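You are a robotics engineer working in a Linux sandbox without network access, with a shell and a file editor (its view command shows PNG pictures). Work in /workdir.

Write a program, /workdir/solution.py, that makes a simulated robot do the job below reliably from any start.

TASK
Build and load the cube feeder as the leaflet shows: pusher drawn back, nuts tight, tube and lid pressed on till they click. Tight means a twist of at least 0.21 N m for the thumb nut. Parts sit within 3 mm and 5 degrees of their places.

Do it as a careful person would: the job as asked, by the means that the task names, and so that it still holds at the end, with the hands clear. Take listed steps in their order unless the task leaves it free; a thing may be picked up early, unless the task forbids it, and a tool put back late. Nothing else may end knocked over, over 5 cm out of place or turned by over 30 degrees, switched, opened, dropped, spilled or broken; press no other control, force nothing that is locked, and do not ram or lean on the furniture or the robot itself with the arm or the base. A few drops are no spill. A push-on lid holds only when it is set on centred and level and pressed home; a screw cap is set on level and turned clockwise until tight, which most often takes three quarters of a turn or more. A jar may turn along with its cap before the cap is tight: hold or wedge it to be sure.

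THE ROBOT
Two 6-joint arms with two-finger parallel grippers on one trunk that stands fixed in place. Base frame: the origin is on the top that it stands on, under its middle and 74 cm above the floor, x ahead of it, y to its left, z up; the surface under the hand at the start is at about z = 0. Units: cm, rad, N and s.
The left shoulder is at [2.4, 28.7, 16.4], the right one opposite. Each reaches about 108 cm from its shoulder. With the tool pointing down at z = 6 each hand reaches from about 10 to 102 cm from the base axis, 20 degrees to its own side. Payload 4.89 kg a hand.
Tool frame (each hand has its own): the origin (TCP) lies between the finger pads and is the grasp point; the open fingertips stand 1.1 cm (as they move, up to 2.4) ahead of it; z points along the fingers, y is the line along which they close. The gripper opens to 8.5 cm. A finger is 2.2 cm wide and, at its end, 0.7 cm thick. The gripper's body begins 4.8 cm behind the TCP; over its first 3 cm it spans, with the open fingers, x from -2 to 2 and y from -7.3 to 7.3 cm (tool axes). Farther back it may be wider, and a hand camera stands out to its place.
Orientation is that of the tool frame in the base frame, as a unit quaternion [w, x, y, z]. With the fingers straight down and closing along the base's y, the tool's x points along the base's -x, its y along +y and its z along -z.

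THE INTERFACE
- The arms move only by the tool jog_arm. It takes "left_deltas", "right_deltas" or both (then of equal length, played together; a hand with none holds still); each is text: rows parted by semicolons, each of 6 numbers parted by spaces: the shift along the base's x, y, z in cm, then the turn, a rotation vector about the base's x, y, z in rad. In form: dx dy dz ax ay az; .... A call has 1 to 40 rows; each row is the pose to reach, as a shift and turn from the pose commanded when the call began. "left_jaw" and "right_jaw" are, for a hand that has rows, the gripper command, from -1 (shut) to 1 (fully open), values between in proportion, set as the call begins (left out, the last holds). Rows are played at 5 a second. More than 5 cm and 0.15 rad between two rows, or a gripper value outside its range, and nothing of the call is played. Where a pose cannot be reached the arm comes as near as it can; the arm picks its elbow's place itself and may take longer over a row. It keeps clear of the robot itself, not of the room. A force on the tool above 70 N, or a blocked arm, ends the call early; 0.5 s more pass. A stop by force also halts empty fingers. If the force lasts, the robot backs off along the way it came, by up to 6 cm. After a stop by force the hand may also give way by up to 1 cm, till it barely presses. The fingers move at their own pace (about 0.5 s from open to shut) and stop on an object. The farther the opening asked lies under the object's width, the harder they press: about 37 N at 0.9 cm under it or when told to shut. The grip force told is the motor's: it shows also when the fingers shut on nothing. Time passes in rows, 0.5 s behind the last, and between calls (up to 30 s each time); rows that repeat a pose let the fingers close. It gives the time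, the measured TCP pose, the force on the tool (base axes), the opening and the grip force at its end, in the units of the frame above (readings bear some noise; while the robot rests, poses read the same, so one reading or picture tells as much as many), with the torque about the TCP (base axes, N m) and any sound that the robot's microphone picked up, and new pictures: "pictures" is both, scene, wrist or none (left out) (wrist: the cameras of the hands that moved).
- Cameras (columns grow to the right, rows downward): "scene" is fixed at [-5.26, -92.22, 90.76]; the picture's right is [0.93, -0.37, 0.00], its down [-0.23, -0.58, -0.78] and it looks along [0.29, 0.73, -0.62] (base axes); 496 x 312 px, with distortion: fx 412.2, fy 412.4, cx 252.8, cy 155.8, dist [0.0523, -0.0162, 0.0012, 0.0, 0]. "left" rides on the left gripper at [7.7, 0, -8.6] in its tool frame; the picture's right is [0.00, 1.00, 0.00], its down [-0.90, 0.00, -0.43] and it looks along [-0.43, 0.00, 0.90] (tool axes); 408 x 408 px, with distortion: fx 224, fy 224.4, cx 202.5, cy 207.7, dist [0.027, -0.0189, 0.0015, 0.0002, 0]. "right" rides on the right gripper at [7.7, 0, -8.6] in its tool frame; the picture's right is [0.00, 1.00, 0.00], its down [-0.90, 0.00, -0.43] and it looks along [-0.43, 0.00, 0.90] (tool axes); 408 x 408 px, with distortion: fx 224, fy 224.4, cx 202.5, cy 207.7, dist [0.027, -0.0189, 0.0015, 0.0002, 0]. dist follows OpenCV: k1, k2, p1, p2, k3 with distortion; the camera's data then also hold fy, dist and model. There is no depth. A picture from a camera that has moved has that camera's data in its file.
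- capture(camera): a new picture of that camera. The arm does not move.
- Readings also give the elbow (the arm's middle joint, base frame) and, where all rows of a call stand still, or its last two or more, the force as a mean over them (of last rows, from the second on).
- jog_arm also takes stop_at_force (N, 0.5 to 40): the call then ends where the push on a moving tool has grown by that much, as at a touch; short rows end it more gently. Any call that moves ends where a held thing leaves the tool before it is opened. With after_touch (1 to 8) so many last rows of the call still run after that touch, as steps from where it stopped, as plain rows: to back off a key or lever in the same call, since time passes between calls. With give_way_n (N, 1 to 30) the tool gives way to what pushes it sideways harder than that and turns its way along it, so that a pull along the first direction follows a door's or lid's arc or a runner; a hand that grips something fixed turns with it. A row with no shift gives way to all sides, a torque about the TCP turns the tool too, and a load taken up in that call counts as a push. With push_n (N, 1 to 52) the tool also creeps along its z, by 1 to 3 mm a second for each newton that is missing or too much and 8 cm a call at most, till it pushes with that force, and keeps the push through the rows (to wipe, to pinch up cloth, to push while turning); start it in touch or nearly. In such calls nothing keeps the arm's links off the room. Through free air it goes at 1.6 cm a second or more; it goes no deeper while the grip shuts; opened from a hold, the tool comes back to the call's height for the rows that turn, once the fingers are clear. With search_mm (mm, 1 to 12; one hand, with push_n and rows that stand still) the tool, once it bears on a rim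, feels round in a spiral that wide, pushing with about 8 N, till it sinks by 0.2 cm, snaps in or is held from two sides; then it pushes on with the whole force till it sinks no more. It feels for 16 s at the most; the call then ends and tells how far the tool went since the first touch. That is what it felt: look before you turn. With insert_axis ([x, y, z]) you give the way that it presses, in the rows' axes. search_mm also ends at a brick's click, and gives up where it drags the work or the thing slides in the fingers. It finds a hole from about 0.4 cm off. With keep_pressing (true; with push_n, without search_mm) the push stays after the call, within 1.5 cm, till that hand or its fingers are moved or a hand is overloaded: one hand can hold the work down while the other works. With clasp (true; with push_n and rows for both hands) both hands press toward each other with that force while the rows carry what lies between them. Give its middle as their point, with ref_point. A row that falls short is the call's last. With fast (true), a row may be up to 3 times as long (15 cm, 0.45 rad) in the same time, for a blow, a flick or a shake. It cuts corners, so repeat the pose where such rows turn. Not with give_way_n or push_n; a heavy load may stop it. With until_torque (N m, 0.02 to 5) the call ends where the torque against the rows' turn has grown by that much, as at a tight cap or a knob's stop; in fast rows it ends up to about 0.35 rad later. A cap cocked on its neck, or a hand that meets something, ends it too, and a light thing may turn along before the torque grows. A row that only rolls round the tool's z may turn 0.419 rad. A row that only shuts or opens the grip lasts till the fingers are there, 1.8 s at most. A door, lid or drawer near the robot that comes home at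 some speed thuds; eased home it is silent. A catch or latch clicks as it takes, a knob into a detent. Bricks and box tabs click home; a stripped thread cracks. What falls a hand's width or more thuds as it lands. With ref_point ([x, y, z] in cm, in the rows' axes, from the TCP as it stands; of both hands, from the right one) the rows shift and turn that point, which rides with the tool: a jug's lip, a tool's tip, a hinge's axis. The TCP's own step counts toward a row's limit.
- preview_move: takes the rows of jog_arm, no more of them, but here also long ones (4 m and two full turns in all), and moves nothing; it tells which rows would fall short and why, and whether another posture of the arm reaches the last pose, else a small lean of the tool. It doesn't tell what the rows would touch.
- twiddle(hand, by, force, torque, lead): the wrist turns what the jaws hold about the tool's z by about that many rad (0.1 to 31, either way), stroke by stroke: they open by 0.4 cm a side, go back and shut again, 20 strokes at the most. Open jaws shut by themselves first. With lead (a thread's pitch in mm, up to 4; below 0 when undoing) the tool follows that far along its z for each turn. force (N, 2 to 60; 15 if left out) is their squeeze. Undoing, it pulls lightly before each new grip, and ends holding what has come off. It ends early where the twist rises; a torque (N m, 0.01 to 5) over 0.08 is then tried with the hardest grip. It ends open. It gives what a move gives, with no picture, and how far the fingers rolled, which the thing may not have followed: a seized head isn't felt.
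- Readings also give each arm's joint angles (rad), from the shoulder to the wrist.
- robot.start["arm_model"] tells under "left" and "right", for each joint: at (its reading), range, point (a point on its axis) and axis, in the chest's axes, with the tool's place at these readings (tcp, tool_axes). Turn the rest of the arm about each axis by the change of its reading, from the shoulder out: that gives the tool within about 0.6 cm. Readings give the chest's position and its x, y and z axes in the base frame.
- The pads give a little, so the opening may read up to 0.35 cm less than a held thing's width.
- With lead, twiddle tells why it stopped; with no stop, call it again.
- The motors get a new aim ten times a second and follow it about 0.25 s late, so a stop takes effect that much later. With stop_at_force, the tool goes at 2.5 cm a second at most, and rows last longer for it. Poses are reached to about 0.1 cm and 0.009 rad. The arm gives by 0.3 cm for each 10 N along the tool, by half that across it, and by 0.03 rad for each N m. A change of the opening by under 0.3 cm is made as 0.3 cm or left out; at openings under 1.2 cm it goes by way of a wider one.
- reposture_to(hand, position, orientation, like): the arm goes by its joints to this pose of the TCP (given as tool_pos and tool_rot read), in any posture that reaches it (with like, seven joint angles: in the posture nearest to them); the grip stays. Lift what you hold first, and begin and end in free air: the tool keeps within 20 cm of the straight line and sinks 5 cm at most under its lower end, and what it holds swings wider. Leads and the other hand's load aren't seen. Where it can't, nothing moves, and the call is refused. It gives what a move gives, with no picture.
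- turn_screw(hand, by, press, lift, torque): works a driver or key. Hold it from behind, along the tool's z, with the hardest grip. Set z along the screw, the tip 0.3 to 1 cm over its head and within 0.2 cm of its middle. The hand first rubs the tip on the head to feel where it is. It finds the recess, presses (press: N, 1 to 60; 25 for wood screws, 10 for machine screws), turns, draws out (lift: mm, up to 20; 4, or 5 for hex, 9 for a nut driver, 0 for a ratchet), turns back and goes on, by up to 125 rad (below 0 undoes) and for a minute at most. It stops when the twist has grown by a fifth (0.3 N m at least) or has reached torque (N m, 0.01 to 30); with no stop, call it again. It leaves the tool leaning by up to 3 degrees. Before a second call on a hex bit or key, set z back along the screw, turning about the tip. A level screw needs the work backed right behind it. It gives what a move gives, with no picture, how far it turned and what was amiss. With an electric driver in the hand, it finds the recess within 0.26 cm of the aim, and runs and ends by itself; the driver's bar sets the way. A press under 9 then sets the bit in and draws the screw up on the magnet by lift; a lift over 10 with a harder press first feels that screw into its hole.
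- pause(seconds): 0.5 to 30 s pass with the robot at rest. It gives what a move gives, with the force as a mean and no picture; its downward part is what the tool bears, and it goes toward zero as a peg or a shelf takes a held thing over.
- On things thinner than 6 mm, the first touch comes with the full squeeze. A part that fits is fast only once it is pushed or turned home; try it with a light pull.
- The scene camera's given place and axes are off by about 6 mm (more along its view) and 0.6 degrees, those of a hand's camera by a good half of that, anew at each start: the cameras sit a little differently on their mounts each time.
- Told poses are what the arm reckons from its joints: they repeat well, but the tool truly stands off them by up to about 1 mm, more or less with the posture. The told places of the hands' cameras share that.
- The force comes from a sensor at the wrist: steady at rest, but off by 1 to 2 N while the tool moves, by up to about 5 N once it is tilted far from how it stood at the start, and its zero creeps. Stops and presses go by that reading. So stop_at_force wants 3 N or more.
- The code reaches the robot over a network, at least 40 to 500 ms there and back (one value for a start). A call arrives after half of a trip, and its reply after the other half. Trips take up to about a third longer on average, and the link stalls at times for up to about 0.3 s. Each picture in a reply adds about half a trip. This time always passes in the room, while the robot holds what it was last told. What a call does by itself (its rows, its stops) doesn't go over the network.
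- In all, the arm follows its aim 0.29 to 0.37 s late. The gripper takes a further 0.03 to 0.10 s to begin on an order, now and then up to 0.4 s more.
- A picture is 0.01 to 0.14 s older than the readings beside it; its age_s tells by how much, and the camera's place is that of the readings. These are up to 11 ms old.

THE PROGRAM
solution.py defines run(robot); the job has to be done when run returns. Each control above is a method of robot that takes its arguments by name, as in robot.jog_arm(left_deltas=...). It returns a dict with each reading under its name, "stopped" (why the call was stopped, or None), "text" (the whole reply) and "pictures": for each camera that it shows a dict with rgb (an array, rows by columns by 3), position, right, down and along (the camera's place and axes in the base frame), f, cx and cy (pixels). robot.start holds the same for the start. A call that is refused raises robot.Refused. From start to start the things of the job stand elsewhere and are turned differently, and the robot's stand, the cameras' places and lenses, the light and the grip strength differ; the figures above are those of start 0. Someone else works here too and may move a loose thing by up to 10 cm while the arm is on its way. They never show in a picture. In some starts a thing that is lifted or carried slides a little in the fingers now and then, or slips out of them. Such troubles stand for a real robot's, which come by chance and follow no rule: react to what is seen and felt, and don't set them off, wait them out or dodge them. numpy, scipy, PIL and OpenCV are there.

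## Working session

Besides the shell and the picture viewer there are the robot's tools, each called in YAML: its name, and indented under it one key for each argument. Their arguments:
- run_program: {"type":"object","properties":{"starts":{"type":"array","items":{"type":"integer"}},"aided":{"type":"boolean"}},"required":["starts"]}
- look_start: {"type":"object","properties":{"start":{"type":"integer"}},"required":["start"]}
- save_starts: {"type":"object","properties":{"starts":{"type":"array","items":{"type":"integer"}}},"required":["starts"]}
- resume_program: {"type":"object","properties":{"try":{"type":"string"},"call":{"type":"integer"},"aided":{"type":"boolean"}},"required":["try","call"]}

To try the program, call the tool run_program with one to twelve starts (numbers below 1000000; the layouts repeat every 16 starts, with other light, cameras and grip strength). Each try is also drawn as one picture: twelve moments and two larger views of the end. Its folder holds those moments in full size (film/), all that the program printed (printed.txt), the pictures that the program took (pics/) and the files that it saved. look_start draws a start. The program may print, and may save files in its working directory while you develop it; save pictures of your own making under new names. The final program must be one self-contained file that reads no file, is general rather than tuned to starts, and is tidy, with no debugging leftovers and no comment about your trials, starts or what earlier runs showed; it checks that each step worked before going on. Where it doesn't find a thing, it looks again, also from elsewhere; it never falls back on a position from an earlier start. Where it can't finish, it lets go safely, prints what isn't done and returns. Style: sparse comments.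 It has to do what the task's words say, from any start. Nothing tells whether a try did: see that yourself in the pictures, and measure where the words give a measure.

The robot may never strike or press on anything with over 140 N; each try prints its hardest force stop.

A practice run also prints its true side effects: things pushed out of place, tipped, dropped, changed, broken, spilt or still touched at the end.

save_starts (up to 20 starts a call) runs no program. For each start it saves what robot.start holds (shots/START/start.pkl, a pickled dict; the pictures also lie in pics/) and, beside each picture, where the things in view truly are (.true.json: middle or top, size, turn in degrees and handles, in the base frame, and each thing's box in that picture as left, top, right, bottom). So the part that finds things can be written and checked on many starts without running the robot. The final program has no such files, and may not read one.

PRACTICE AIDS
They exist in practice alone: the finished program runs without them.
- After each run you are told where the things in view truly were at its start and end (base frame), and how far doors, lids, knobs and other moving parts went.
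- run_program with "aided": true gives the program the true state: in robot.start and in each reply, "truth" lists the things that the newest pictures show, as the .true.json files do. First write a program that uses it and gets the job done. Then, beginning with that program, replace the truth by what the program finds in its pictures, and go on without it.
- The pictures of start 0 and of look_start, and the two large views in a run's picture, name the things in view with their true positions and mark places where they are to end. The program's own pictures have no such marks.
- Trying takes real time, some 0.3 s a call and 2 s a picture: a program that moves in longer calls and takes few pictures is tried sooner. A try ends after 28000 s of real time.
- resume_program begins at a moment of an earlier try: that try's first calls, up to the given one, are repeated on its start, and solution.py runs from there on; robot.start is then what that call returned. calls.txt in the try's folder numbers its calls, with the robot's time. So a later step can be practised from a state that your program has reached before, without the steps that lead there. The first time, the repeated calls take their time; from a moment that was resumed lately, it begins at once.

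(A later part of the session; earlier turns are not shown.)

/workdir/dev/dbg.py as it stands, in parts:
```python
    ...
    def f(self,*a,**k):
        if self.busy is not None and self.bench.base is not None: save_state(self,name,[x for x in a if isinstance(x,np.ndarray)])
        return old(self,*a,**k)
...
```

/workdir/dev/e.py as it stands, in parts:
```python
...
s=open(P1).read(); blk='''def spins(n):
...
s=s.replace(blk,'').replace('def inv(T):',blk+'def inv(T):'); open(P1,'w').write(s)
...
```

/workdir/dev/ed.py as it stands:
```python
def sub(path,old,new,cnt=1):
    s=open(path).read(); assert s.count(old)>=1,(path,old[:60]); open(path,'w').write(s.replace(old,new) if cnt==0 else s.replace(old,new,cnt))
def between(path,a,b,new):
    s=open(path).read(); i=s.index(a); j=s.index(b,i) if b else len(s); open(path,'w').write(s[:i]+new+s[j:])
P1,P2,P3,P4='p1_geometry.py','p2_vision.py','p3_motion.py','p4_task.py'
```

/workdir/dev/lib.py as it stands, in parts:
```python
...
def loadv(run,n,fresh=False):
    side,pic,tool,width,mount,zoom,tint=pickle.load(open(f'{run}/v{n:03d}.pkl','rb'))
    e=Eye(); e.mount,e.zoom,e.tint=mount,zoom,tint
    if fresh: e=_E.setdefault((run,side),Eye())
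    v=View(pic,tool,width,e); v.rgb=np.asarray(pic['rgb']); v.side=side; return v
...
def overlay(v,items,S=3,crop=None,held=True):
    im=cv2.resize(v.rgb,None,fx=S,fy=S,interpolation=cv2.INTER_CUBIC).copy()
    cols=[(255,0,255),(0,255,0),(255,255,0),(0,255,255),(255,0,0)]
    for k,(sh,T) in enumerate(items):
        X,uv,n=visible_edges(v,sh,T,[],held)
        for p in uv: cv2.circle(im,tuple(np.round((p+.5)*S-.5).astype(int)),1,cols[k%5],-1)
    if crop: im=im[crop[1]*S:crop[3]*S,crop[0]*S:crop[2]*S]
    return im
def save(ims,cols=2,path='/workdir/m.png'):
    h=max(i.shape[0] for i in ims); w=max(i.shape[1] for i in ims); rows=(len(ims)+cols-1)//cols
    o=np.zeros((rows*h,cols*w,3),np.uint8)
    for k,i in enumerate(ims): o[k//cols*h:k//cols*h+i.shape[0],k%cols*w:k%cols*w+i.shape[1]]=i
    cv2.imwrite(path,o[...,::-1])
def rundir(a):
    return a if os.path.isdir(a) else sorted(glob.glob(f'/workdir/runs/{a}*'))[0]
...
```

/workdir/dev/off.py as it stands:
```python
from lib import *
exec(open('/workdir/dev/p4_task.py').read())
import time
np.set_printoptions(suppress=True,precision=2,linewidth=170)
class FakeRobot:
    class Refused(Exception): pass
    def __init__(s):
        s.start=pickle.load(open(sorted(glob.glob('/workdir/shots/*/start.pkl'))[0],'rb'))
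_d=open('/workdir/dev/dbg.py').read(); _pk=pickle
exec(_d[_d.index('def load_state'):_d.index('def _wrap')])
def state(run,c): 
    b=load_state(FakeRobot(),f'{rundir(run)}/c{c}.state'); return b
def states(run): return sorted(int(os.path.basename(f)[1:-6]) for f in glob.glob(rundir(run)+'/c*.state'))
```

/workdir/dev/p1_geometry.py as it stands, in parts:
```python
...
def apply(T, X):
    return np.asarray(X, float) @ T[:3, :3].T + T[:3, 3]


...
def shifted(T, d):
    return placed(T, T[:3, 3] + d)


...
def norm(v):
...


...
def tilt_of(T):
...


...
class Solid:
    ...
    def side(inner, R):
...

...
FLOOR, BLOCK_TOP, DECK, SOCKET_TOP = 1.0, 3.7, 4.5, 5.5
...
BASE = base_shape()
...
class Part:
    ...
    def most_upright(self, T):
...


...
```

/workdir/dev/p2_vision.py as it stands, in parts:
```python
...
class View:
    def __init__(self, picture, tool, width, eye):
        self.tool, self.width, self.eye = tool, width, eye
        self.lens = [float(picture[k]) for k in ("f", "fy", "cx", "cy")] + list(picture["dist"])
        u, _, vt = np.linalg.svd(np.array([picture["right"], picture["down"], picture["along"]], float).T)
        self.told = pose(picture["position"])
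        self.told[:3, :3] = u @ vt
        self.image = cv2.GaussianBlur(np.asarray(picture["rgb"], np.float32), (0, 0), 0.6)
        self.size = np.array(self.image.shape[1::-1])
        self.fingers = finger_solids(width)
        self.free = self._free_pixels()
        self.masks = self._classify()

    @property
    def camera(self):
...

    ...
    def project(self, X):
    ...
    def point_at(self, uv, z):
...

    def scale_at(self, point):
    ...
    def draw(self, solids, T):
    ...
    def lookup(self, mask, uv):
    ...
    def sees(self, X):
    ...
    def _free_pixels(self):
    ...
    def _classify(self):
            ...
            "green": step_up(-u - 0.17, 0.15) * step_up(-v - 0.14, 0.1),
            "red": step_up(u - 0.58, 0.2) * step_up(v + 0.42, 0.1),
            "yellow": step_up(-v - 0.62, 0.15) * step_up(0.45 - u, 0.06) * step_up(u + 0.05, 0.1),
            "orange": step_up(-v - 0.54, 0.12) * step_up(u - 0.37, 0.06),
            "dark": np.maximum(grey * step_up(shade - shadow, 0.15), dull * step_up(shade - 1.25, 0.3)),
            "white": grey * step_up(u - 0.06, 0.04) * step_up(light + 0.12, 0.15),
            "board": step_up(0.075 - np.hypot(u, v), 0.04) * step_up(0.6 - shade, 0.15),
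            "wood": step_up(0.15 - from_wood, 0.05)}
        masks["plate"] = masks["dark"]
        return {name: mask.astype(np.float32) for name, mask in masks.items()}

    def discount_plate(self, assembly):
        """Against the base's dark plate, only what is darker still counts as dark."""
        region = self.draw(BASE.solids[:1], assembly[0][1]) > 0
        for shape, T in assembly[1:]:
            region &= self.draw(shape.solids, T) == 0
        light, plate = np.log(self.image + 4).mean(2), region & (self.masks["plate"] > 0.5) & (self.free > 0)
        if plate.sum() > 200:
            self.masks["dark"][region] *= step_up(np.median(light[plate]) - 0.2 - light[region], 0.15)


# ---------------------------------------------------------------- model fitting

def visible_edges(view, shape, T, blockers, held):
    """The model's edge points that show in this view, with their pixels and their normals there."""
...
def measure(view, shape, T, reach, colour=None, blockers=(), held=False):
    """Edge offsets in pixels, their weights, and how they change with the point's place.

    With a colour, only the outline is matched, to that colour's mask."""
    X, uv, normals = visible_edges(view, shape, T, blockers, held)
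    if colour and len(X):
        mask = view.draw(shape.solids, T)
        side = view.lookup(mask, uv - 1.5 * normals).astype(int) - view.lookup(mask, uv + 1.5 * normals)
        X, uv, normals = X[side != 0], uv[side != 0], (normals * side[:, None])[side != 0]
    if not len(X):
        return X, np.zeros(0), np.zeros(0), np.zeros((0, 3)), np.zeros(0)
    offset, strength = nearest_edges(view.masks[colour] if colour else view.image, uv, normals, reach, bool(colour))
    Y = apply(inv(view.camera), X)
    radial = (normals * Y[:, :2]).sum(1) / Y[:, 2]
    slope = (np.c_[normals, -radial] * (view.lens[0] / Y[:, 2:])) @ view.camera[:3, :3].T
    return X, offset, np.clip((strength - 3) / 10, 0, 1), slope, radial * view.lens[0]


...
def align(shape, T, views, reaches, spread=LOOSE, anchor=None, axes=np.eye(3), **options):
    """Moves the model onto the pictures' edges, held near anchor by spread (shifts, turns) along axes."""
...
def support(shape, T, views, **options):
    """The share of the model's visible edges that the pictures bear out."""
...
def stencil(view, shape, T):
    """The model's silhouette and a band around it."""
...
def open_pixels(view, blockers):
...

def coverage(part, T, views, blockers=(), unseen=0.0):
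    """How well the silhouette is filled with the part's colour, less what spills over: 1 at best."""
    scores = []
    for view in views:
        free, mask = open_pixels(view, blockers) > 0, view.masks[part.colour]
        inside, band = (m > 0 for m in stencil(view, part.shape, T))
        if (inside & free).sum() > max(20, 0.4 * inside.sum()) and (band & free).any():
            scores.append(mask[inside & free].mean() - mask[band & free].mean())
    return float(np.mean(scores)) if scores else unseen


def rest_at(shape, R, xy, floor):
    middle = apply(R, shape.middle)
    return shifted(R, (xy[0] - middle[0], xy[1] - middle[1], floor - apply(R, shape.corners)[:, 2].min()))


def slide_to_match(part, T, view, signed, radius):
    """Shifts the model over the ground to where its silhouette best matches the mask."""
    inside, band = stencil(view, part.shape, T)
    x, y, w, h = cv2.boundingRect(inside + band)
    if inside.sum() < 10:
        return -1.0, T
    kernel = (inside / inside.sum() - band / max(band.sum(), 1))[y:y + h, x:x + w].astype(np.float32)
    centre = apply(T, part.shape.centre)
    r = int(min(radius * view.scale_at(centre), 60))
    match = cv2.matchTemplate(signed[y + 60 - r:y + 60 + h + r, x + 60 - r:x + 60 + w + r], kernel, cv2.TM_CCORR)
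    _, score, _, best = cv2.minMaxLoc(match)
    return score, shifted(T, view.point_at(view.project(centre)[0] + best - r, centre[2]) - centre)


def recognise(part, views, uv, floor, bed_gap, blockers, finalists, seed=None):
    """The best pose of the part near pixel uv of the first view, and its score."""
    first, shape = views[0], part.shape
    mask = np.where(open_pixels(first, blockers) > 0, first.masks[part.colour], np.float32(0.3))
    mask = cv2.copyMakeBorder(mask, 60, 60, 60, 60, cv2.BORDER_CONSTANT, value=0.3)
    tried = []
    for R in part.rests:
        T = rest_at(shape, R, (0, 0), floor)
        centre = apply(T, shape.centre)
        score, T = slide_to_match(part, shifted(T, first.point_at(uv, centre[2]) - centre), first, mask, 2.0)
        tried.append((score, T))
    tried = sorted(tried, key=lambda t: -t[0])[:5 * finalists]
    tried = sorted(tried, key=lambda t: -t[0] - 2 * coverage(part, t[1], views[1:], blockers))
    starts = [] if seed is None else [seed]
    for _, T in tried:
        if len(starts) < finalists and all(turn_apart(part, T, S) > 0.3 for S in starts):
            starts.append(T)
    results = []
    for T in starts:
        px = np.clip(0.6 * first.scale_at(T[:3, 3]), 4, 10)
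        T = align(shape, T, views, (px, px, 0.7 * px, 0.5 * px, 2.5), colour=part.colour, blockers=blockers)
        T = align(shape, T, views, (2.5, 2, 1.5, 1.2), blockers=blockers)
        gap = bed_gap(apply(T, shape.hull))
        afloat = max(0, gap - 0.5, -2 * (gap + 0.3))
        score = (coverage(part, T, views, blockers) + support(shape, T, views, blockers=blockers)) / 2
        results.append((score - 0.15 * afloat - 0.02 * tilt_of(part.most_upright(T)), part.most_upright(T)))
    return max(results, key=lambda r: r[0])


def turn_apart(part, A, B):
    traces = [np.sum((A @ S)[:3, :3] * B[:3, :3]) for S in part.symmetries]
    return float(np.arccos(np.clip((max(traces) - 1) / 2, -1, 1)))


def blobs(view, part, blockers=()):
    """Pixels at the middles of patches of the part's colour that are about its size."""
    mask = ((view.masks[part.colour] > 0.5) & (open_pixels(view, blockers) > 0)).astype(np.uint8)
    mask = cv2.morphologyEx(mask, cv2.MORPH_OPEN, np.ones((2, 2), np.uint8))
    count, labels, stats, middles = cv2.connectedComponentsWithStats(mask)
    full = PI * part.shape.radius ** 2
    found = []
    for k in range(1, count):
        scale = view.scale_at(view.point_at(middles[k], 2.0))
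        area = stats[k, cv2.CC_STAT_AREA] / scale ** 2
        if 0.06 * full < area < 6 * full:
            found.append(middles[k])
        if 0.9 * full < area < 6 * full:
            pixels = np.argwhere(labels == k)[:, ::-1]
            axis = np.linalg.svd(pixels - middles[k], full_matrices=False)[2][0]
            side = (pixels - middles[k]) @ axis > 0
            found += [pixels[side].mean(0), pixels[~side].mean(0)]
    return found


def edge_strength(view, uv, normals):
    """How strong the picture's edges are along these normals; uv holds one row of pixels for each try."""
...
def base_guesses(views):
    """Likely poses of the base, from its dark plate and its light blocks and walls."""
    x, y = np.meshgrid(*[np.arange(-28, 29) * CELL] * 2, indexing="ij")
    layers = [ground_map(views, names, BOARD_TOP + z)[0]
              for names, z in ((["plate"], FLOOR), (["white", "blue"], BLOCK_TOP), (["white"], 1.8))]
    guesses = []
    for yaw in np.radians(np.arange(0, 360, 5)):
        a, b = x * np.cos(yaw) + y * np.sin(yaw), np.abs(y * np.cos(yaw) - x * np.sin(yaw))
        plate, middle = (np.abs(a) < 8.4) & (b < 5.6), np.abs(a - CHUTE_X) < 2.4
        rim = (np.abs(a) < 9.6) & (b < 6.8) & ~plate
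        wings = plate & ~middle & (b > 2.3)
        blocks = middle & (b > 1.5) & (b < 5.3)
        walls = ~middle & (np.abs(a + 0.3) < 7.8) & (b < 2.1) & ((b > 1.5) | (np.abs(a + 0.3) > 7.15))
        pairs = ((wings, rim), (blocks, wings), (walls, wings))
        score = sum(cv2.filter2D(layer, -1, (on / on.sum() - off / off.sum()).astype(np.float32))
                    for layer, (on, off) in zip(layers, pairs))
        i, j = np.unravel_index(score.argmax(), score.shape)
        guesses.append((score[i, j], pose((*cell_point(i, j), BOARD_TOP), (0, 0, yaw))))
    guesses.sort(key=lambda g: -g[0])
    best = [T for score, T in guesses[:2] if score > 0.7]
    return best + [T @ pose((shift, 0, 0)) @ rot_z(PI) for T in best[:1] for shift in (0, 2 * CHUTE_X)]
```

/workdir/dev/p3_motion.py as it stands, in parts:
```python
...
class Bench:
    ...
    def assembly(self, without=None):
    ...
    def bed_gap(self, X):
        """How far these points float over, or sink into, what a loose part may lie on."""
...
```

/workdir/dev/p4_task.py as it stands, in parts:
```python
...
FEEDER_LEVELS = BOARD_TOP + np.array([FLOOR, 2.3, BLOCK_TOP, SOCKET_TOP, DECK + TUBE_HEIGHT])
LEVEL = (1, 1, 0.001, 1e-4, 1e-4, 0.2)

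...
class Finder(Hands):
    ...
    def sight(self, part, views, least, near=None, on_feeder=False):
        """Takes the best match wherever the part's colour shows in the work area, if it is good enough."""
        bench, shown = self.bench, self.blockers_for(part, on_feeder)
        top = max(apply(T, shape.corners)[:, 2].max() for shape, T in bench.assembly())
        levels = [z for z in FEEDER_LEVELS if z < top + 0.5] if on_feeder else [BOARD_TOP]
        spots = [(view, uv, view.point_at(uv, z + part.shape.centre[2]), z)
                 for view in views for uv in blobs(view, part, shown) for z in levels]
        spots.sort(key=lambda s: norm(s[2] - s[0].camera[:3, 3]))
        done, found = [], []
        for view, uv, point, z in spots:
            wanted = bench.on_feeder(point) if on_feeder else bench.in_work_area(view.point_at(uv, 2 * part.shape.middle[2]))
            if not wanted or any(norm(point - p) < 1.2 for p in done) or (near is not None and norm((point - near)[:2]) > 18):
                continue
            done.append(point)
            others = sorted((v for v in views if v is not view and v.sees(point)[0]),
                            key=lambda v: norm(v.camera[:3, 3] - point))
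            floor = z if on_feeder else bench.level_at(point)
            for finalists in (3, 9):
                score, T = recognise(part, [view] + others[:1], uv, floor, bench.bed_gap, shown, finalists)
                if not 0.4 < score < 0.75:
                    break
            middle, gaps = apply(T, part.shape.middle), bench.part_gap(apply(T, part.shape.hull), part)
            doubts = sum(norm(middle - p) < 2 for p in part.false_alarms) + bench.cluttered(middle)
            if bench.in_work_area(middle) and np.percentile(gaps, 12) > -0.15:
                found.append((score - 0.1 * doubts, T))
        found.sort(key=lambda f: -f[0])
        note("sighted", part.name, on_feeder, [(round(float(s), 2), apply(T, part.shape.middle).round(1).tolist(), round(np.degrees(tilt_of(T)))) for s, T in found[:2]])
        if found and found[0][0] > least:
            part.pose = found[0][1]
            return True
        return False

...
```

run_program:
  starts: [37,35,45,38,36,32]

```text
start 37: the program ran to its end; ended at 713 s after 364 calls; force stops 0; side effects: none; picture: runs/025_start37/film.png
truly, at the start (base frame, cm): feeder base middle [37.0, -15.0, 3.8], turned -90.0 degrees; pusher middle [39.6, 7.2, 3.7], turned -127.0 degrees; bridge plate middle [30.2, 16.1, 0.9], turned 96.0 degrees; test cube middle [31.9, -42.8, 2.5], turned -92.0 degrees; test cube middle [48.2, -11.5, 2.5], turned -63.0 degrees; test cube middle [44.0, -42.1, 2.5], turned 25.0 degrees; thumb nut middle [25.9, -4.8, 2.0], turned 16.0 degrees; thumb nut middle [22.2, 7.2, 1.5], turned 94.0 degrees; cube tube middle [46.8, -2.8, 4.5], turned -85.0 degrees; tube lid middle [50.1, -42.0, 2.2], turned 100.0 degrees; feeder leaflet middle [63.0, -14.2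, 13.3], turned -91.0 degrees; blue plug middle [54.2, 22.7, 0.7], turned -15.0 degrees; blue plug middle [50.8, 22.7, 0.7], turned -176.0 degrees; green plug middle [47.2, 22.7, 0.7], turned -5.0 degrees; green plug middle [43.7, 22.7, 0.7], turned -64.0 degrees; white plug middle [40.2, 22.7, 0.7], turned -5.0 degrees
truly, at the end (base frame, cm): feeder base middle [37.0, -14.9, 3.8], turned -90.0 degrees; pusher middle [37.0, -11.1, 4.7], turned -90.0 degrees; bridge plate middle [37.0, -16.1, 5.8], turned 90.0 degrees; test cube middle [37.0, -16.1, 3.5], turned -87.0 degrees; test cube middle [36.8, -16.1, 6.0], turned 0.0 degrees; test cube middle [37.1, -16.1, 8.4], turned 0.0 degrees; thumb nut middle [41.0, -16.1, 6.4], turned -45.0 degrees; thumb nut middle [33.0, -16.1, 6.4], turned 102.0 degrees; cube tube middle [37.0, -16.1, 9.0], turned -90.0 degrees; tube lid middle [37.0, -16.1, 12.8], turned 90.0 degrees; white lead middle [38.5, 34.5, 0.2]; green lead middle [45.5, 34.5, 0.2]; red lead middle [31.5, 34.5, 0.2]; blue lead middle [52.5, 34.5, 0.2]; yellow lead middle [24.5, 34.4, 0.2]; white plug middle [40.2, 22.7, 0.7], turned -5.0 degrees
The feeder is built and loaded.

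start 35: the program ran to its end; ended at 816 s after 397 calls; force stops 0; side effects: none; picture: runs/025_start35/film.png
truly, at the start (base frame, cm): feeder base middle [42.0, 2.5, 3.8], turned 178.0 degrees; test cube middle [40.3, -35.7, 1.3], turned 17.0 degrees; test cube middle [51.9, -22.1, 1.3], turned 83.0 degrees; test cube middle [30.4, -32.9, 2.5], turned -43.0 degrees; thumb nut middle [38.5, 14.7, 2.0], turned -72.0 degrees; thumb nut middle [43.9, 24.2, 1.0], turned -16.0 degrees; cube tube middle [34.4, -23.4, 4.5], turned 126.0 degrees; tube lid middle [23.1, -29.1, 2.3], turned -110.0 degrees; blue plug middle [54.2, 32.7, 0.7], turned -15.0 degrees; blue plug middle [50.8, 32.7, 0.7], turned -176.0 degrees; green plug middle [47.2, 32.7, 0.7], turned -5.0 degrees; feeder leaflet middle [63.0, -5.0, 13.3], turned -90.0 degrees; green plug middle [43.7, 32.7, 0.7], turned -64.0 degrees; white plug middle [40.2, 32.7, 0.7], turned -5.0 degrees; white plug middle [36.7, 32.7, 0.7], turned -64.0 degrees; blue lead middle [52.5, 44.5, 0.2]
truly, at the end (base frame, cm): feeder base middle [42.0, 2.5, 3.8], turned 178.0 degrees; pusher middle [45.8, 2.4, 4.7], turned 178.0 degrees; bridge plate middle [40.8, 2.5, 5.8], turned -2.0 degrees; test cube middle [40.9, 2.5, 6.0], turned 89.0 degrees; test cube middle [40.8, 2.6, 8.4], turned -4.0 degrees; thumb nut middle [40.6, -1.5, 6.4], turned -137.0 degrees; thumb nut middle [40.9, 6.5, 6.4], turned -47.0 degrees; cube tube middle [40.8, 2.5, 9.0], turned 87.0 degrees; tube lid middle [40.8, 2.5, 12.8], turned 177.0 degrees; green lead middle [45.5, 44.5, 0.2]; white plug middle [40.2, 32.7, 0.7], turned -5.0 degrees; green plug middle [43.7, 32.7, 0.7], turned -64.0 degrees; green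 t-shirt middle [34.0, -59.3, 2.5], its own corners (two of the hem, then the upper outer ends) [[37.8, -60.8, 0.2], [33.8, -55.9, 3.9], [31.8, -48.6, 1.8], [39.2, -69.8, 0.1]], the middle of its top edge [22.1, -54.0, 0.5], 23% lying open; green plug middle [47.2, 32.7, 0.7], turned -5.0 degrees; blue lead middle [52.5, 44.5, 0.2]; blue plug middle [50.8, 32.7, 0.7], turned -176.0 degrees
[c329] the lid is not where it was
The feeder is built and loaded.

start 45: the program ran to its end; ended at 659 s after 342 calls; force stops 0; side effects: none; picture: runs/025_start45/film.png
truly, at the start (base frame, cm): feeder base middle [36.0, -15.8, 3.8], turned -90.0 degrees; pusher middle [43.3, -1.6, 3.7], turned 68.0 degrees; bridge plate middle [27.2, 14.4, 1.7], turned 113.0 degrees; test cube middle [36.7, -43.3, 2.5], turned 38.0 degrees; test cube middle [35.6, -31.0, 2.5], turned -122.0 degrees; test cube middle [27.5, -42.0, 2.5], turned 7.0 degrees; thumb nut middle [45.1, -14.8, 2.0], turned 137.0 degrees; thumb nut middle [36.6, 2.8, 2.0], turned 157.0 degrees; cube tube middle [48.4, -25.7, 4.5], turned -151.0 degrees; tube lid middle [46.3, -38.5, 2.5], turned 34.0 degrees; green t-shirt middle [34.0, -69.3, 2.5], its own corners (two of the hem, then the upper outer ends) [[37.8, -70.8, 0.2], [33.8, -65.9, 3.9], [31.8, -58.6, 1.8], [39.2, -79.8, 0.1]], the middle of its top edge [22.1, -64.0, 0.5], 23% lying open; feeder kit board middle [36.0, -15.8, 0.6], turned -90.0 degrees; feeder leaflet middle [62.5, -13.4, 13.3], turned -90.0 degrees; white plug middle [40.2, 22.7, 0.7], turned -5.0 degrees; white plug middle [36.7, 22.7, 0.7], turned -64.0 degrees; green plug middle [43.7, 22.7, 0.7], turned -64.0 degrees
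truly, at the end (base frame, cm): feeder base middle [36.1, -15.8, 3.8], turned -89.0 degrees; pusher middle [36.0, -11.9, 4.7], turned -88.0 degrees; bridge plate middle [36.0, -17.0, 5.8], turned 91.0 degrees; test cube middle [36.1, -17.3, 3.5], turned 2.0 degrees; test cube middle [36.1, -16.9, 6.0], turned -89.0 degrees; test cube middle [36.0, -16.8, 8.4], turned 1.0 degrees; thumb nut middle [32.1, -17.1, 6.4], turned 166.0 degrees; thumb nut middle [40.1, -16.9, 6.4], turned 110.0 degrees; cube tube middle [36.0, -17.0, 9.0], turned -179.0 degrees; tube lid middle [36.0, -17.0, 12.8], turned 1.0 degrees; white lead middle [38.5, 34.5, 0.2]; green lead middle [45.5, 34.5, 0.2]; red lead middle [31.5, 34.5, 0.2]; blue lead middle [52.5, 34.5, 0.2]; yellow lead middle [24.5, 34.4, 0.2]; white plug middle [40.2, 22.7, 0.7], turned -5.0 degrees
The feeder is built and loaded.

start 38: the program ran to its end; ended at 773 s after 371 calls; force stops 0; side effects: none; picture: runs/025_start38/film.png
truly, at the start (base frame, cm): feeder base middle [32.9, 1.0, 3.8], turned 5.0 degrees; pusher middle [33.7, 28.5, 3.3], turned 94.0 degrees; bridge plate middle [23.9, 23.3, 2.1], turned 99.0 degrees; test cube middle [28.9, -28.3, 2.5], turned -95.0 degrees; test cube middle [44.7, -20.8, 2.5], turned -63.0 degrees; test cube middle [27.8, -22.2, 2.5], turned -162.0 degrees; thumb nut middle [34.6, 11.1, 2.0], turned -107.0 degrees; thumb nut middle [18.3, 4.0, 1.4], turned -103.0 degrees; cube tube middle [29.5, -10.4, 4.5], turned -91.0 degrees; tube lid middle [21.2, -12.2, 2.5], turned -19.0 degrees; blue plug middle [49.2, 37.7, 0.7], turned -15.0 degrees; feeder leaflet middle [58.0, 0.0, 13.3], turned -90.0 degrees; blue plug middle [45.8,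 37.7, 0.7], turned -176.0 degrees; green plug middle [42.2, 37.7, 0.7], turned -5.0 degrees; blue lead middle [47.5, 49.5, 0.2]; green lead middle [40.5, 49.4, 0.2]
truly, at the end (base frame, cm): feeder base middle [32.9, 1.1, 3.8], turned 5.0 degrees; pusher middle [29.0, 0.8, 4.7], turned 5.0 degrees; bridge plate middle [34.1, 1.2, 5.8], turned 6.0 degrees; test cube middle [34.2, 1.1, 6.0], turned -84.0 degrees; test cube middle [34.0, 1.2, 8.4], turned -173.0 degrees; thumb nut middle [33.7, 5.2, 6.4], turned 143.0 degrees; thumb nut middle [34.4, -2.7, 6.4], turned -103.0 degrees; cube tube middle [34.1, 1.2, 9.0], turned -84.0 degrees; tube lid middle [34.1, 1.2, 12.8], turned 6.0 degrees; green plug middle [38.8, 37.7, 0.7], turned -64.0 degrees; green plug middle [42.2, 37.7, 0.7], turned -5.0 degrees; green lead middle [40.5, 49.4, 0.2]; white plug middle [35.2, 37.7, 0.7], turned -5.0 degrees; blue plug middle [45.8, 37.7, 0.7], turned -176.0 degrees; white lead middle [33.5, 49.4, 0.2]; white plug middle [31.8, 37.7, 0.7], turned -64.0 degrees
The feeder is built and loaded.

start 36: the program ran to its end; ended at 1904 s after 741 calls; force stops 0; side effects: none; picture: runs/025_start36/film.png
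truly, at the start (base frame, cm): feeder base middle [37.0, -5.0, 3.8], turned -90.0 degrees; pusher middle [45.5, 13.5, 3.7], turned -26.0 degrees; bridge plate middle [23.6, 18.6, 2.0], turned -80.0 degrees; test cube middle [21.3, -30.6, 1.3], turned 90.0 degrees; test cube middle [45.4, -24.8, 2.5], turned -40.0 degrees; test cube middle [26.3, -9.1, 2.5], turned 137.0 degrees; thumb nut middle [24.7, 5.9, 2.0], turned 166.0 degrees; thumb nut middle [33.7, 23.8, 1.3], turned 4.0 degrees; cube tube middle [49.1, -6.9, 4.5], turned -69.0 degrees; tube lid middle [50.8, -32.6, 2.1], turned -151.0 degrees; feeder leaflet middle [63.3, -6.4, 13.3], turned -91.0 degrees; blue plug middle [54.2, 32.7, 0.7], turned -15.0 degrees; blue plug middle [50.8, 32.7, 0.7], turned -176.0 degrees; green plug middle [47.2, 32.7, 0.7], turned -5.0 degrees; green plug middle [43.8, 32.7, 0.7], turned -64.0 degrees; white plug middle [40.2, 32.7, 0.7], turned -5.0 degrees
truly, at the end (base frame, cm): feeder base middle [37.0, -5.0, 3.8], turned -90.0 degrees; pusher middle [37.0, -1.1, 4.7], turned -90.0 degrees; bridge plate middle [37.0, -6.2, 5.8], turned -90.0 degrees; test cube middle [21.3, -30.6, 1.3], turned 90.0 degrees; test cube middle [45.4, -24.8, 2.5], turned -40.0 degrees; test cube middle [26.3, -9.1, 2.5], turned 137.0 degrees; thumb nut middle [32.1, 0.4, 3.0], turned -153.0 degrees; thumb nut middle [33.7, 23.8, 1.3], turned 4.0 degrees; cube tube middle [49.1, -6.9, 4.5], turned -69.0 degrees; tube lid middle [50.8, -32.6, 2.1], turned -151.0 degrees; white lead middle [38.5, 44.4, 0.2]; green lead middle [45.5, 44.4, 0.2]; red lead middle [31.5, 44.5, 0.2]; white plug middle [40.2, 32.7, 0.7], turned -5.0 degrees; white plug middle [36.8, 32.7, 0.7], turned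 -64.0 degrees; green plug middle [43.8, 32.7, 0.7], turned -64.0 degrees
[c44] the left arm was stopped: stopped in row 10 (left hand): the held thing left the tool; the commanded pose is n
[c127] the left arm was stopped: stopped in row 8 (left hand): the held thing left the tool; the commanded pose is no
[c183] the first nut is not where it was
[c228] the first nut is not where it was
[c276] the first nut is nowhere to be seen
[c322] the first nut is nowhere to be seen
[c448] the right camera cannot get a view of [  9.8 -47.5   2.7]
Not done: first nut, second nut, tube, red cube, yellow cube, green cube, lid. Stopped because the first nut is nowhere to be seen.

start 32: the program ran to its end; ended at 701 s after 354 calls; force stops 0; side effects: none; picture: runs/025_start32/film.png
truly, at the start (base frame, cm): feeder base middle [37.6, -0.9, 3.8], turned -92.0 degrees; pusher middle [35.8, 15.8, 3.7], turned 96.0 degrees; bridge plate middle [26.9, 4.2, 2.1], turned -175.0 degrees; test cube middle [53.2, -26.0, 1.3], turned 178.0 degrees; test cube middle [45.4, -21.3, 2.5], turned 41.0 degrees; test cube middle [24.8, -16.1, 2.5], turned 78.0 degrees; thumb nut middle [27.5, 15.7, 2.0], turned -2.0 degrees; thumb nut middle [26.8, 22.3, 2.0], turned 45.0 degrees; cube tube middle [48.9, -3.5, 4.5], turned -125.0 degrees; tube lid middle [30.5, -26.4, 2.5], turned -29.0 degrees; feeder leaflet middle [63.1, 2.7, 13.3], turned -90.0 degrees; blue plug middle [54.2, 37.7, 0.7], turned -15.0 degrees; blue plug middle [50.8, 37.7, 0.7], turned -176.0 degrees; green plug middle [47.2, 37.7, 0.7], turned -5.0 degrees; feeder kit board middle [37.6, -0.9, 0.6], turned -92.0 degrees; green plug middle [43.8, 37.7, 0.7], turned -64.0 degrees
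truly, at the end (base frame, cm): feeder base middle [37.5, -0.7, 3.8], turned -93.0 degrees; pusher middle [37.7, 3.2, 4.7], turned -93.0 degrees; bridge plate middle [37.4, -1.9, 5.8], turned -93.0 degrees; test cube middle [37.5, -1.8, 6.0], turned -3.0 degrees; test cube middle [37.4, -1.8, 8.4], turned 86.0 degrees; thumb nut middle [41.5, -2.2, 6.4], turned -48.0 degrees; thumb nut middle [33.5, -1.7, 6.4], turned -20.0 degrees; cube tube middle [37.4, -1.9, 9.0], turned -92.0 degrees; tube lid middle [37.4, -1.9, 12.8], turned -2.0 degrees; green t-shirt middle [34.0, -54.3, 2.5], its own corners (two of the hem, then the upper outer ends) [[37.8, -55.8, 0.2], [33.7, -50.9, 3.9], [31.8, -43.6, 1.8], [39.2, -64.8, 0.1]], the middle of its top edge [22.1, -49.0, 0.5], 23% lying open; white plug middle [40.2, 37.7, 0.7], turned -5.0 degrees; white plug middle [36.8, 37.7, 0.7], turned -64.0 degrees; green plug middle [43.8, 37.7, 0.7], turned -64.0 degrees; white lead middle [38.5, 49.4, 0.2]; red plug middle [33.2, 37.7, 0.7], turned -4.0 degrees; green lead middle [45.5, 49.4, 0.2]
The feeder is built and loaded.
```

```bash
cd /workdir/dev; grep -E "dimple|nudged|let sink|cube [0-9]" ../runs/025_start45/log.txt | cut -c1-150;  grep -h "let sink" ../runs/025*/log.txt; awk '/c12[0-9] /,/c230 /' ../runs/025_start36/log.txt | cut -c1-190 | head -50
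```

```text
[c232 v58 491s] above red cube 0.86 [ 0.02 -0.02  0.  ] lean 0 depth 0.5 w 2.5
[c235 v58 496s] gripped red cube 2.52 30.7 [0.1 0.3 1.3]
[c246 v61 513s] confirm red cube 0.97 -0.0
[c246 v61 513s] dimple 1.92 0.2
[c254 v65 523s] above yellow cube 0.72 [ 0.03 -0.01  0.  ] lean 0 depth 0.5 w 2.5
[c257 v65 528s] gripped yellow cube 2.48 30.4 [0.1 0.  0.7]
[c269 v68 543s] confirm yellow cube 0.98 0.1
[c277 v72 557s] above green cube 0.7 [0.01 0.   0.  ] lean 15 depth 0.6 w 2.5
[c280 v72 563s] gripped green cube 2.52 30.9 [ 0.6 -1.1  0.8]
[c292 v76 581s] above green cube 0.83 [0.01 0.02 0.  ] lean 0 depth 0.5 w 2.5
[c295 v76 586s] gripped green cube 2.48 31.1 [0.  0.3 0.6]
[c311 v79 605s] confirm green cube 0.98 -0.0
[c120 v41 230s] above first nut 0.85 [-0.02  0.02  0.  ] lean 0 depth 0.4 w 2.9
[c125 v41 237s] gripped first nut 2.89 34.9 [0.4 0.5 0.2]
[c127 v41 241s]    > jog_arm stopped in row 8 (left hand): the held thing left the tool; the commanded pose is now the measured one  [34.88 -1.43 12.31] [0.3 0.6 0.3]
[c127 v41 241s] TROUBLE the left arm was stopped: stopped in row 8 (left hand): the held thing left the tool; the commanded pose is now the measured one
[c133 v43 248s] sighted first nut False [(0.37, [31.6, 0.1, 3.8], 99)]
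[c138 v45 261s] sighted first nut True [(0.49, [36.8, -6.0, 7.8], 80), (0.48, [37.1, -6.4, 5.0], 19)]
[c148 v49 296s] sighted first nut False []
[c152 v51 303s] sighted first nut True [(0.59, [32.2, 0.4, 3.1], 3), (0.43, [36.9, -6.3, 5.3], 15)]
[c155 v52 325s] base 0.73 [ 0.007 -0.044  0.   ] -0.06
[c155 v52 325s] doubtful first nut 0.08
[c155 v52 325s] sighted first nut False [(0.27, [32.4, 0.7, 0.9], 52)]
[c159 v54 329s] sighted first nut False [(0.13, [31.5, 0.5, 3.3], 89)]
[c164 v56 341s] sighted first nut True [(0.49, [36.8, -6.0, 7.8], 79), (0.49, [37.1, -6.4, 5.1], 30)]
[c174 v60 373s] sighted first nut False [(0.38, [12.7, -40.6, 1.0], 33)]
[c178 v62 380s] sighted first nut True [(0.63, [32.2, 0.3, 3.1], 1), (0.42, [37.1, -6.3, 5.4], 27)]
[c183 v64 402s] examined first nut left 0.49 [32.16  0.47  3.07] [13.2  1.5]
[c183 v64 402s] TROUBLE the first nut is not where it was
[c188 v66 408s] sighted first nut False [(0.04, [31.5, 0.5, 3.3], 89)]
[c193 v68 419s] sighted first nut True [(0.51, [32.1, 0.4, 3.0], 3), (0.49, [36.8, -6.0, 7.7], 79)]
[c203 v72 452s] sighted first nut False [(0.27, [51.2, -31.4, 0.3], 14)]
[c207 v74 458s] sighted first nut True [(0.42, [37.1, -6.2, 5.3], 26), (0.42, [37.1, -6.2, 5.3], 27)]
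[c217 v78 488s] sighted first nut False [(0.34, [9.8, -37.2, 2.2], 122), (0.34, [9.7, -37.3, 1.9], 125)]
[c221 v80 498s] sighted first nut True [(0.5, [37.1, -6.3, 5.0], 11), (0.5, [37.1, -6.3, 5.0], 11)]
[c224 v81 521s] base 0.83 [-0.007  0.011  0.   ] 0.03
[c228 v83 531s] examined first nut left 0.33 [37.38 -6.19  4.75] [-88.2  50.9]
[c228 v83 531s] TROUBLE the first nut is not where it was
[c234 v85 546s] sighted first nut False [(0.45, [31.5, 0.4, 3.0], 83)]
[c238 v87 551s] sighted first nut True [(0.47, [36.8, -6.0, 7.6], 79), (0.38, [37.1, -6.4, 5.1], 30)]
[c248 v91 580s] sighted first nut False [(0.36, [13.1, -39.9, 1.3], 49), (0.2, [51.4, -30.1, 1.2], 86)]
[c252 v93 586s] sighted first nut True [(0.42, [32.1, 0.5, 2.9], 13), (0.42, [36.8, -6.4, 7.4], 56)]
[c262 v97 620s] sighted first nut False [(0.37, [9.6, 38.1, 1.7], 41), (0.37, [9.5, 38.1, 1.7], 42)]
[c266 v99 629s] sighted first nut True [(0.41, [36.9, -6.3, 5.0], 29), (0.41, [37.1, -6.3, 5.0], 13)]
[c276 v103 657s] sighted first nut False [(0.24, [64.3, -29.1, 1.6], 57)]
[c276 v103 657s] TROUBLE the first nut is nowhere to be seen
[c280 v105 664s] sighted first nut False [(0.46, [31.6, 0.2, 3.0], 88)]
[c284 v107 669s] sighted first nut True [(0.49, [36.8, -6.0, 7.8], 79), (0.49, [36.8, -6.0, 7.8], 79)]
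[c294 v111 697s] sighted first nut False [(0.24, [50.9, -29.3, 1.6], 94), (0.07, [32.3, 0.5, 3.1], 141)]
[c298 v113 704s] sighted first nut True [(0.51, [32.2, 0.3, 3.1], 2), (0.35, [36.8, -6.4, 6.9], 55)]
[c308 v117 736s] sighted first nut False [(0.38, [9.7, -47.6, 0.7], 92), (0.36, [9.4, 38.4, 1.7], 67)]
[c312 v119 745s] sighted first nut True [(0.43, [32.1, 0.4, 2.9], 5), (0.42, [36.9, -6.1, 6.3], 56)]
[c322 v123 773s] sighted first nut False [(0.18, [64.6, -29.1, 2.0], 120)]
[c322 v123 773s] TROUBLE the first nut is nowhere to be seen
[c326 v125 779s] sighted first nut False [(0.33, [31.8, -0.2, 3.4], 92)]
[c330 v127 785s] sighted first nut True [(0.49, [36.8, -6.0, 7.8], 79), (0.39, [37.1, -6.4, 5.0], 19)]
[c340 v131 815s] sighted first nut False [(0.29, [13.2, -41.3, 1.5], 51)]
[c344 v133 821s] sighted first nut True [(0.41, [36.7, -6.4, 7.6], 66), (0.33, [36.9, -5.7, 5.9], 75)]
[c354 v137 855s] sighted first nut False [(0.48, [9.8, -47.5, 1.1], 91), (0.32, [9.8, -37.0, 2.1], 113)]
[c358 v139 864s] sighted first nut True [(0.41, [36.9, -6.1, 6.3], 57), (0.4, [36.8, -6.4, 5.0], 34)]
[c368 v143 894s] sighted first nut False [(0.22, [64.3, -29.1, 1.6], 62)]
[c368 v143 894s] TROUBLE the first nut is nowhere to be seen
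```

```bash
cd /workdir/dev; cat > t1.py <<'E'
from off import *
ims=[]; run='025_start36'; R=rundir(run); pt=np.array([32.15,0.4,2.95])
b=state(run,max(c for c in states(run) if c<200))
for n in (42,43,44,45,50,51,63,64):
    v=loadv(R,n); v.discount_plate(b.bench.assembly())
    u=v.project(pt)[0].astype(int); h=50; u=np.clip(u,h,408-h)
    ims.append(overlay(v,[],3,(u[0]-h,u[1]-h,u[0]+h,u[1]+h)))
    m=v.masks['dark'][u[1]-h:u[1]+h,u[0]-h:u[0]+h]
    ims.append(cv2.resize(np.dstack([m*255]*3).astype(np.uint8),None,fx=3,fy=3,interpolation=0))
save(ims,4)
E
python3 t1.py
```

```text
(no output)
```

View /workdir/m.png

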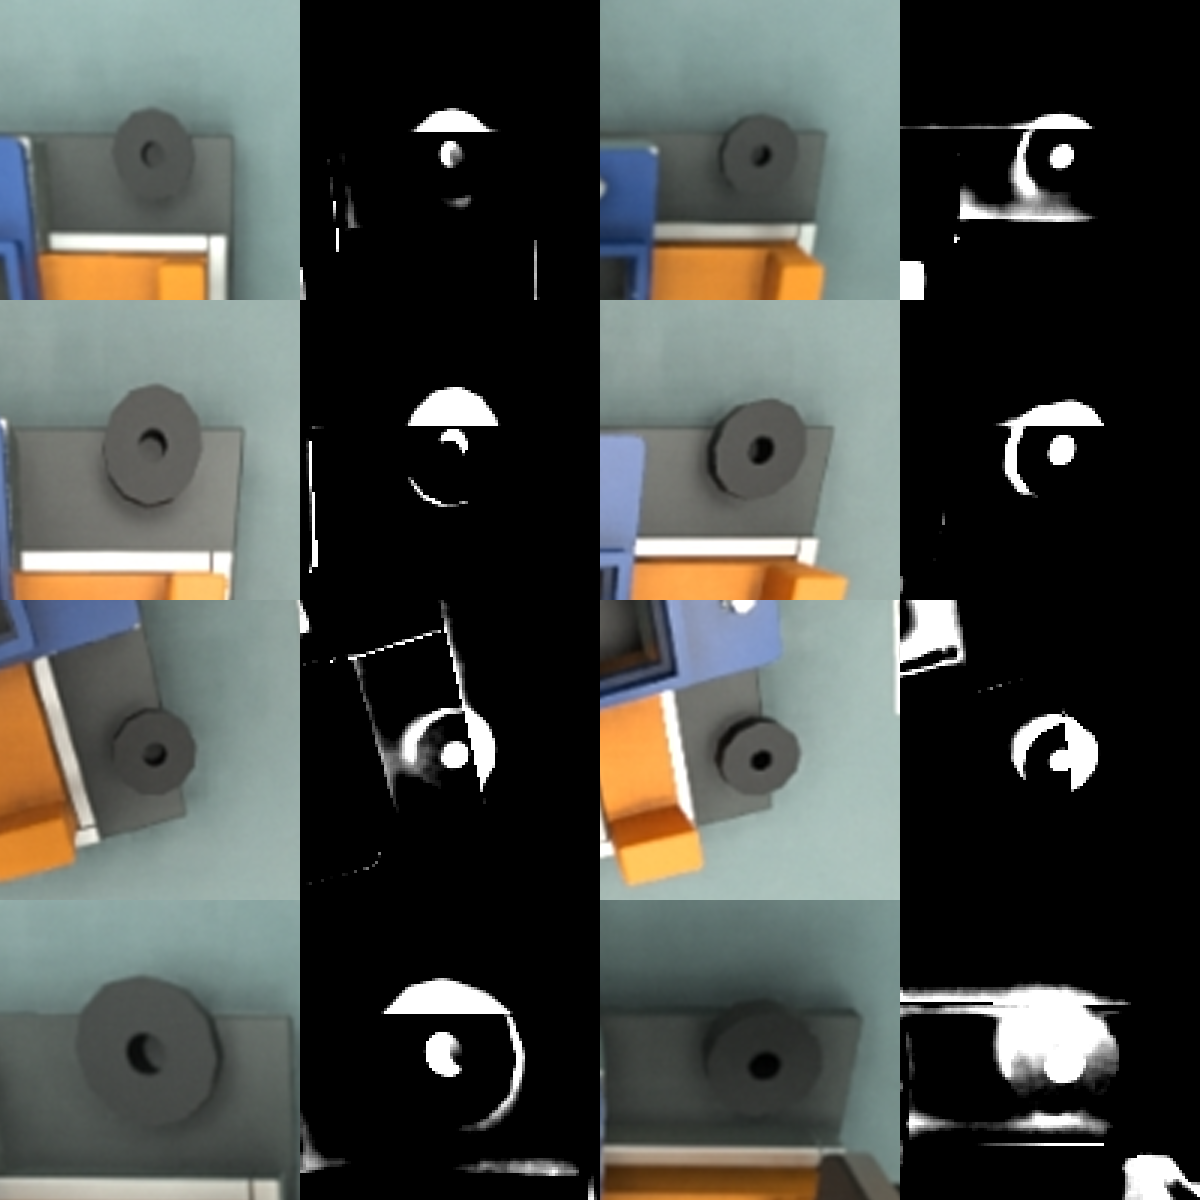

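```bash
cd /workdir/dev; python3 - <<'E'
from ed import *
sub(P2,'''        self.free = self._free_pixels()
''','''        self.free = self._free_pixels()
        self.plate = np.zeros_like(self.free)
''')
sub(P2,'''        masks["plate"] = masks["dark"]
''','')
between(P2,'''    def discount_plate''','''# ---------------------------------------------------------------- model fitting''','''    def mark_plate(self, assembly):
        """Notes where the base's dark plate shows: a dark part on it is known only by its edges."""
        self.plate = self.draw(BASE.solids[:1], assembly[0][1])
        for shape, T in assembly[1:]:
            self.plate &= 1 - self.draw(shape.solids, T)

    def alike(self, colour):
        """Where the background has this colour, too."""
        return self.plate * (colour == "dark")


''')
sub(P2,'''(["plate"], FLOOR)''','''(["dark"], FLOOR)''')
sub(P4,'discount_plate','mark_plate')
sub(P2,'''        X, uv, normals = X[side != 0], uv[side != 0], (normals * side[:, None])[side != 0]
''','''        keep = (side != 0) & (view.lookup(view.alike(colour), uv) == 0)
        X, uv, normals = X[keep], uv[keep], (normals * side[:, None])[keep]
''')
between(P2,'''def coverage(''','''def rest_at''','''def coverage(part, T, views, blockers=(), unseen=0.0, trust=1.0):
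    """How well the silhouette is filled with the part's colour, less what spills over: 1 at best.

    A background of the same colour is forgiven as far as the pose is trusted."""
    scores = []
    for view in views:
        free, mask = open_pixels(view, blockers) > 0, view.masks[part.colour]
        inside, band = (m > 0 for m in stencil(view, part.shape, T))
        if (inside & free).sum() > max(20, 0.4 * inside.sum()) and (band & free).any():
            spill = mask[band & free] * (1 - trust * view.alike(part.colour)[band & free])
            scores.append(mask[inside & free].mean() - spill.mean())
    return float(np.mean(scores)) if scores else unseen


''')
between(P2,'''def slide_to_match''','''def turn_apart''','''def slid_by(view, shape, T, pixels):
    centre = apply(T, shape.centre)
    return shifted(T, view.point_at(view.project(centre)[0] + pixels, centre[2]) - centre)


def by_colour(part, poses, views, blockers):
    """The poses, each slid to where its silhouette best matches the part's colour, best first."""
    view, found = views[0], []
    known = open_pixels(view, blockers) > view.alike(part.colour)
    mask = np.pad(np.where(known, view.masks[part.colour], np.float32(0.3)), 60, constant_values=0.3)
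    for T in poses:
        inside, band = stencil(view, part.shape, T)
        if inside.sum() < 10:
            continue
        x, y, w, h = cv2.boundingRect(inside + band)
        kernel = (inside / inside.sum() - band / max(band.sum(), 1))[y:y + h, x:x + w].astype(np.float32)
        r = int(min(2 * view.scale_at(T[:3, 3]), 60))
        match = cv2.matchTemplate(mask[y + 60 - r:y + 60 + h + r, x + 60 - r:x + 60 + w + r], kernel, cv2.TM_CCORR)
        _, score, _, best = cv2.minMaxLoc(match)
        found.append((score, slid_by(view, part.shape, T, np.subtract(best, r))))
    found = sorted(found, key=lambda f: -f[0])[:40]
    return [T for _, T in sorted(found, key=lambda f: -f[0] - 2 * coverage(part, f[1], views[1:], blockers))]


def by_edges(part, poses, views, blockers):
    """The poses, each slid to where most of its edges lie on edges of the pictures, best first."""
    steps = np.array(list(itertools.product(*[np.arange(-2, 2.01, 0.125)] * 2, [0])))
    found = []
    for T in poses:
        score = np.zeros(len(steps))
        for view in views:
            X, uv, normals = visible_edges(view, part.shape, T, blockers, False)
            if len(X) > 25:
                moves = view.project(X.mean(0) + steps) - view.project(X.mean(0))
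                score += np.minimum(edge_strength(view, uv[None, ::3] + moves[:, None], normals[::3]), 2.2).mean(1)
        found.append((score.max(), shifted(T, steps[score.argmax()])))
    return [T for _, T in sorted(found, key=lambda f: -f[0])]


def recognise(part, views, uv, floor, bed_gap, blockers, finalists, seed=None):
    """The best pose of the part near pixel uv of the first view, and its score."""
    shape, poses, results = part.shape, [], [(-1.0, seed)]
    for R in part.rests:
        T = rest_at(shape, R, (0, 0), floor)
        centre = apply(T, shape.centre)
        poses.append(shifted(T, views[0].point_at(uv, centre[2]) - centre))
    camouflaged = (views[0].draw(shape.solids, poses[0]) & views[0].alike(part.colour)).any()
    for method in [by_colour] + [by_edges] * (camouflaged and all(other is not BASE for other, _ in blockers)):
        starts = [] if seed is None else [seed]
        for T in method(part, poses, views, blockers):
            if len(starts) < finalists and all(turn_apart(part, T, S) > 0.3 for S in starts):
                starts.append(T)
        for T in starts:
            if method is by_colour:
                px = np.clip(0.6 * views[0].scale_at(T[:3, 3]), 4, 10)
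                T = align(shape, T, views, (px, px, 0.7 * px, 0.5 * px, 2.5), colour=part.colour, blockers=blockers)
            else:
                T = align(shape, T, views, (4, 3), blockers=blockers)
            T = part.most_upright(align(shape, T, views, (2.5, 2, 1.5, 1.2), blockers=blockers))
            gap, edges = bed_gap(apply(T, shape.hull)), support(shape, T, views, blockers=blockers)
            afloat = max(0, gap - 0.5, -2 * (gap + 0.3))
            score = (coverage(part, T, views, blockers, trust=edges) + edges) / 2
            results.append((score - 0.15 * afloat - 0.02 * tilt_of(T), T))
    return max(results, key=lambda r: r[0])


''')
sub(P2,'''results = part.shape, [], [(-1.0, seed)]''','''results = part.shape, [], []''')
sub(P2,'''    return max(results, key=lambda r: r[0])


def turn_apart''','''    return max(results, key=lambda r: r[0], default=(0.0, poses[0]))


def turn_apart''')
sub(P2,'''(open_pixels(view, blockers) > 0)).astype(np.uint8)''','''(open_pixels(view, blockers) > view.alike(part.colour))).astype(np.uint8)''')
sub(P4,'''        spots.sort(key=lambda s: norm(s[2] - s[0].camera[:3, 3]))
''','''        if on_feeder and part.colour == "dark":
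            spots += [(view, view.project(point)[0], point, levels[0])
                      for view in views for point in apply(bench.base, PLATE_SPOTS) if view.sees(point)[0]]
        spots.sort(key=lambda s: norm(s[2] - s[0].camera[:3, 3]))
''')
sub(P4,'''LEVEL = (''','''PLATE_SPOTS = [(x, y, FLOOR + 1) for x in (-7, -4, 6.5) for y in (-4, 4)] + [(5.2, 0, FLOOR + 1)]
LEVEL = (''')
E
cat > t1.py <<'E'
from off import *
run='025_start36'; R=rundir(run)
b=state(run,max(c for c in states(run) if c<200)); part=b.parts['first nut']; part.false_alarms=[]
for ns in ((44,45),(50,51),(55,56),(61,62),(67,68),(73,74),(79,80),(63,64)):
    V=[loadv(R,n) for n in ns]
    for v in V: v.mark_plate(b.bench.assembly())
    t=time.time(); part.pose=None; b.sight(part,V,0.6,on_feeder=True); print(ns,round(time.time()-t,1))
E
python3 t1.py
```

```text
sighted first nut True [(0.9, [32.1, 0.4, 2.9], 3), (0.9, [32.1, 0.4, 2.9], 3)]
(44, 45) 23.8
sighted first nut True [(0.87, [32.1, 0.4, 3.1], 2), (0.87, [32.1, 0.4, 3.0], 2)]
(50, 51) 38.1
sighted first nut True [(0.9, [32.1, 0.4, 2.9], 3), (0.9, [32.1, 0.4, 2.9], 3)]
(55, 56) 35.7
sighted first nut True [(0.9, [32.2, 0.3, 3.1], 1), (0.9, [32.2, 0.3, 3.1], 1)]
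(61, 62) 36.8
sighted first nut True [(0.91, [32.1, 0.4, 3.0], 3), (0.91, [32.1, 0.4, 3.0], 3)]
(67, 68) 35.1
sighted first nut True [(0.9, [32.1, 0.4, 3.0], 1), (0.9, [32.1, 0.4, 3.0], 1)]
(73, 74) 42.8
sighted first nut True [(0.87, [32.1, 0.4, 2.9], 2), (0.86, [32.1, 0.4, 2.9], 0)]
(79, 80) 49.9
sighted first nut True [(0.73, [32.2, 0.5, 3.1], 1), (0.73, [32.2, 0.5, 3.1], 1)]
(63, 64) 25.1
```

```bash
cd /workdir/dev; python3 - <<'E'
from ed import *
sub(P4,'''                found.append((score - 0.1 * doubts, T))
''','''                found.append((score - 0.1 * doubts, T))
                if found[-1][0] > 0.8:
                    break
''')
E
cat > t1.py <<'E'
from off import *
for run,c,L in (('024_start37',200,((65,66),(72,73),(78,79))),('024_start37',60,((22,23),))):
  R=rundir(run)
  b=state(run,min(states(run),key=lambda x:abs(x-c)))
  for ns in L:
    V=[loadv(R,n) for n in ns]
    for v in V: v.mark_plate(b.bench.assembly())
    for n in ('second nut','lid'):
      part=b.parts[n]; part.false_alarms=[]; old=part.pose
      t=time.time(); part.pose=None; b.sight(part,V,0.6,on_feeder=True); print(ns,round(time.time()-t,1)); part.pose=old
E
python3 t1.py
```

```text
sighted second nut True [(0.36, [33.8, -19.6, 4.6], 107), (0.29, [38.9, -19.7, 4.4], 87)]
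(65, 66) 11.5
sighted lid True [(0.5, [34.8, -20.2, 4.5], 73), (0.35, [36.9, -20.1, 5.3], 113)]
(65, 66) 15.3
sighted second nut True [(0.59, [37.0, -16.2, 4.9], 8), (0.57, [37.0, -16.2, 5.2], 25)]
(72, 73) 46.9
sighted lid True [(0.4, [40.3, -11.4, 4.8], 112), (0.39, [40.2, -20.9, 2.6], 2)]
(72, 73) 20.1
sighted second nut True [(0.54, [36.9, -16.5, 5.1], 53), (0.54, [36.9, -16.1, 4.8], 4)]
(78, 79) 63.1
sighted lid True [(0.44, [33.9, -21.2, 3.5], 131), (0.4, [40.6, -20.8, 3.1], 122)]
(78, 79) 18.0
sighted second nut True [(0.44, [35.0, -20.2, 4.5], 80), (0.32, [41.2, -22.1, 2.9], 63)]
(22, 23) 11.6
sighted lid True [(0.35, [33.7, -20.1, 4.4], 89), (0.26, [39.4, -20.3, 3.9], 128)]
(22, 23) 12.1
```

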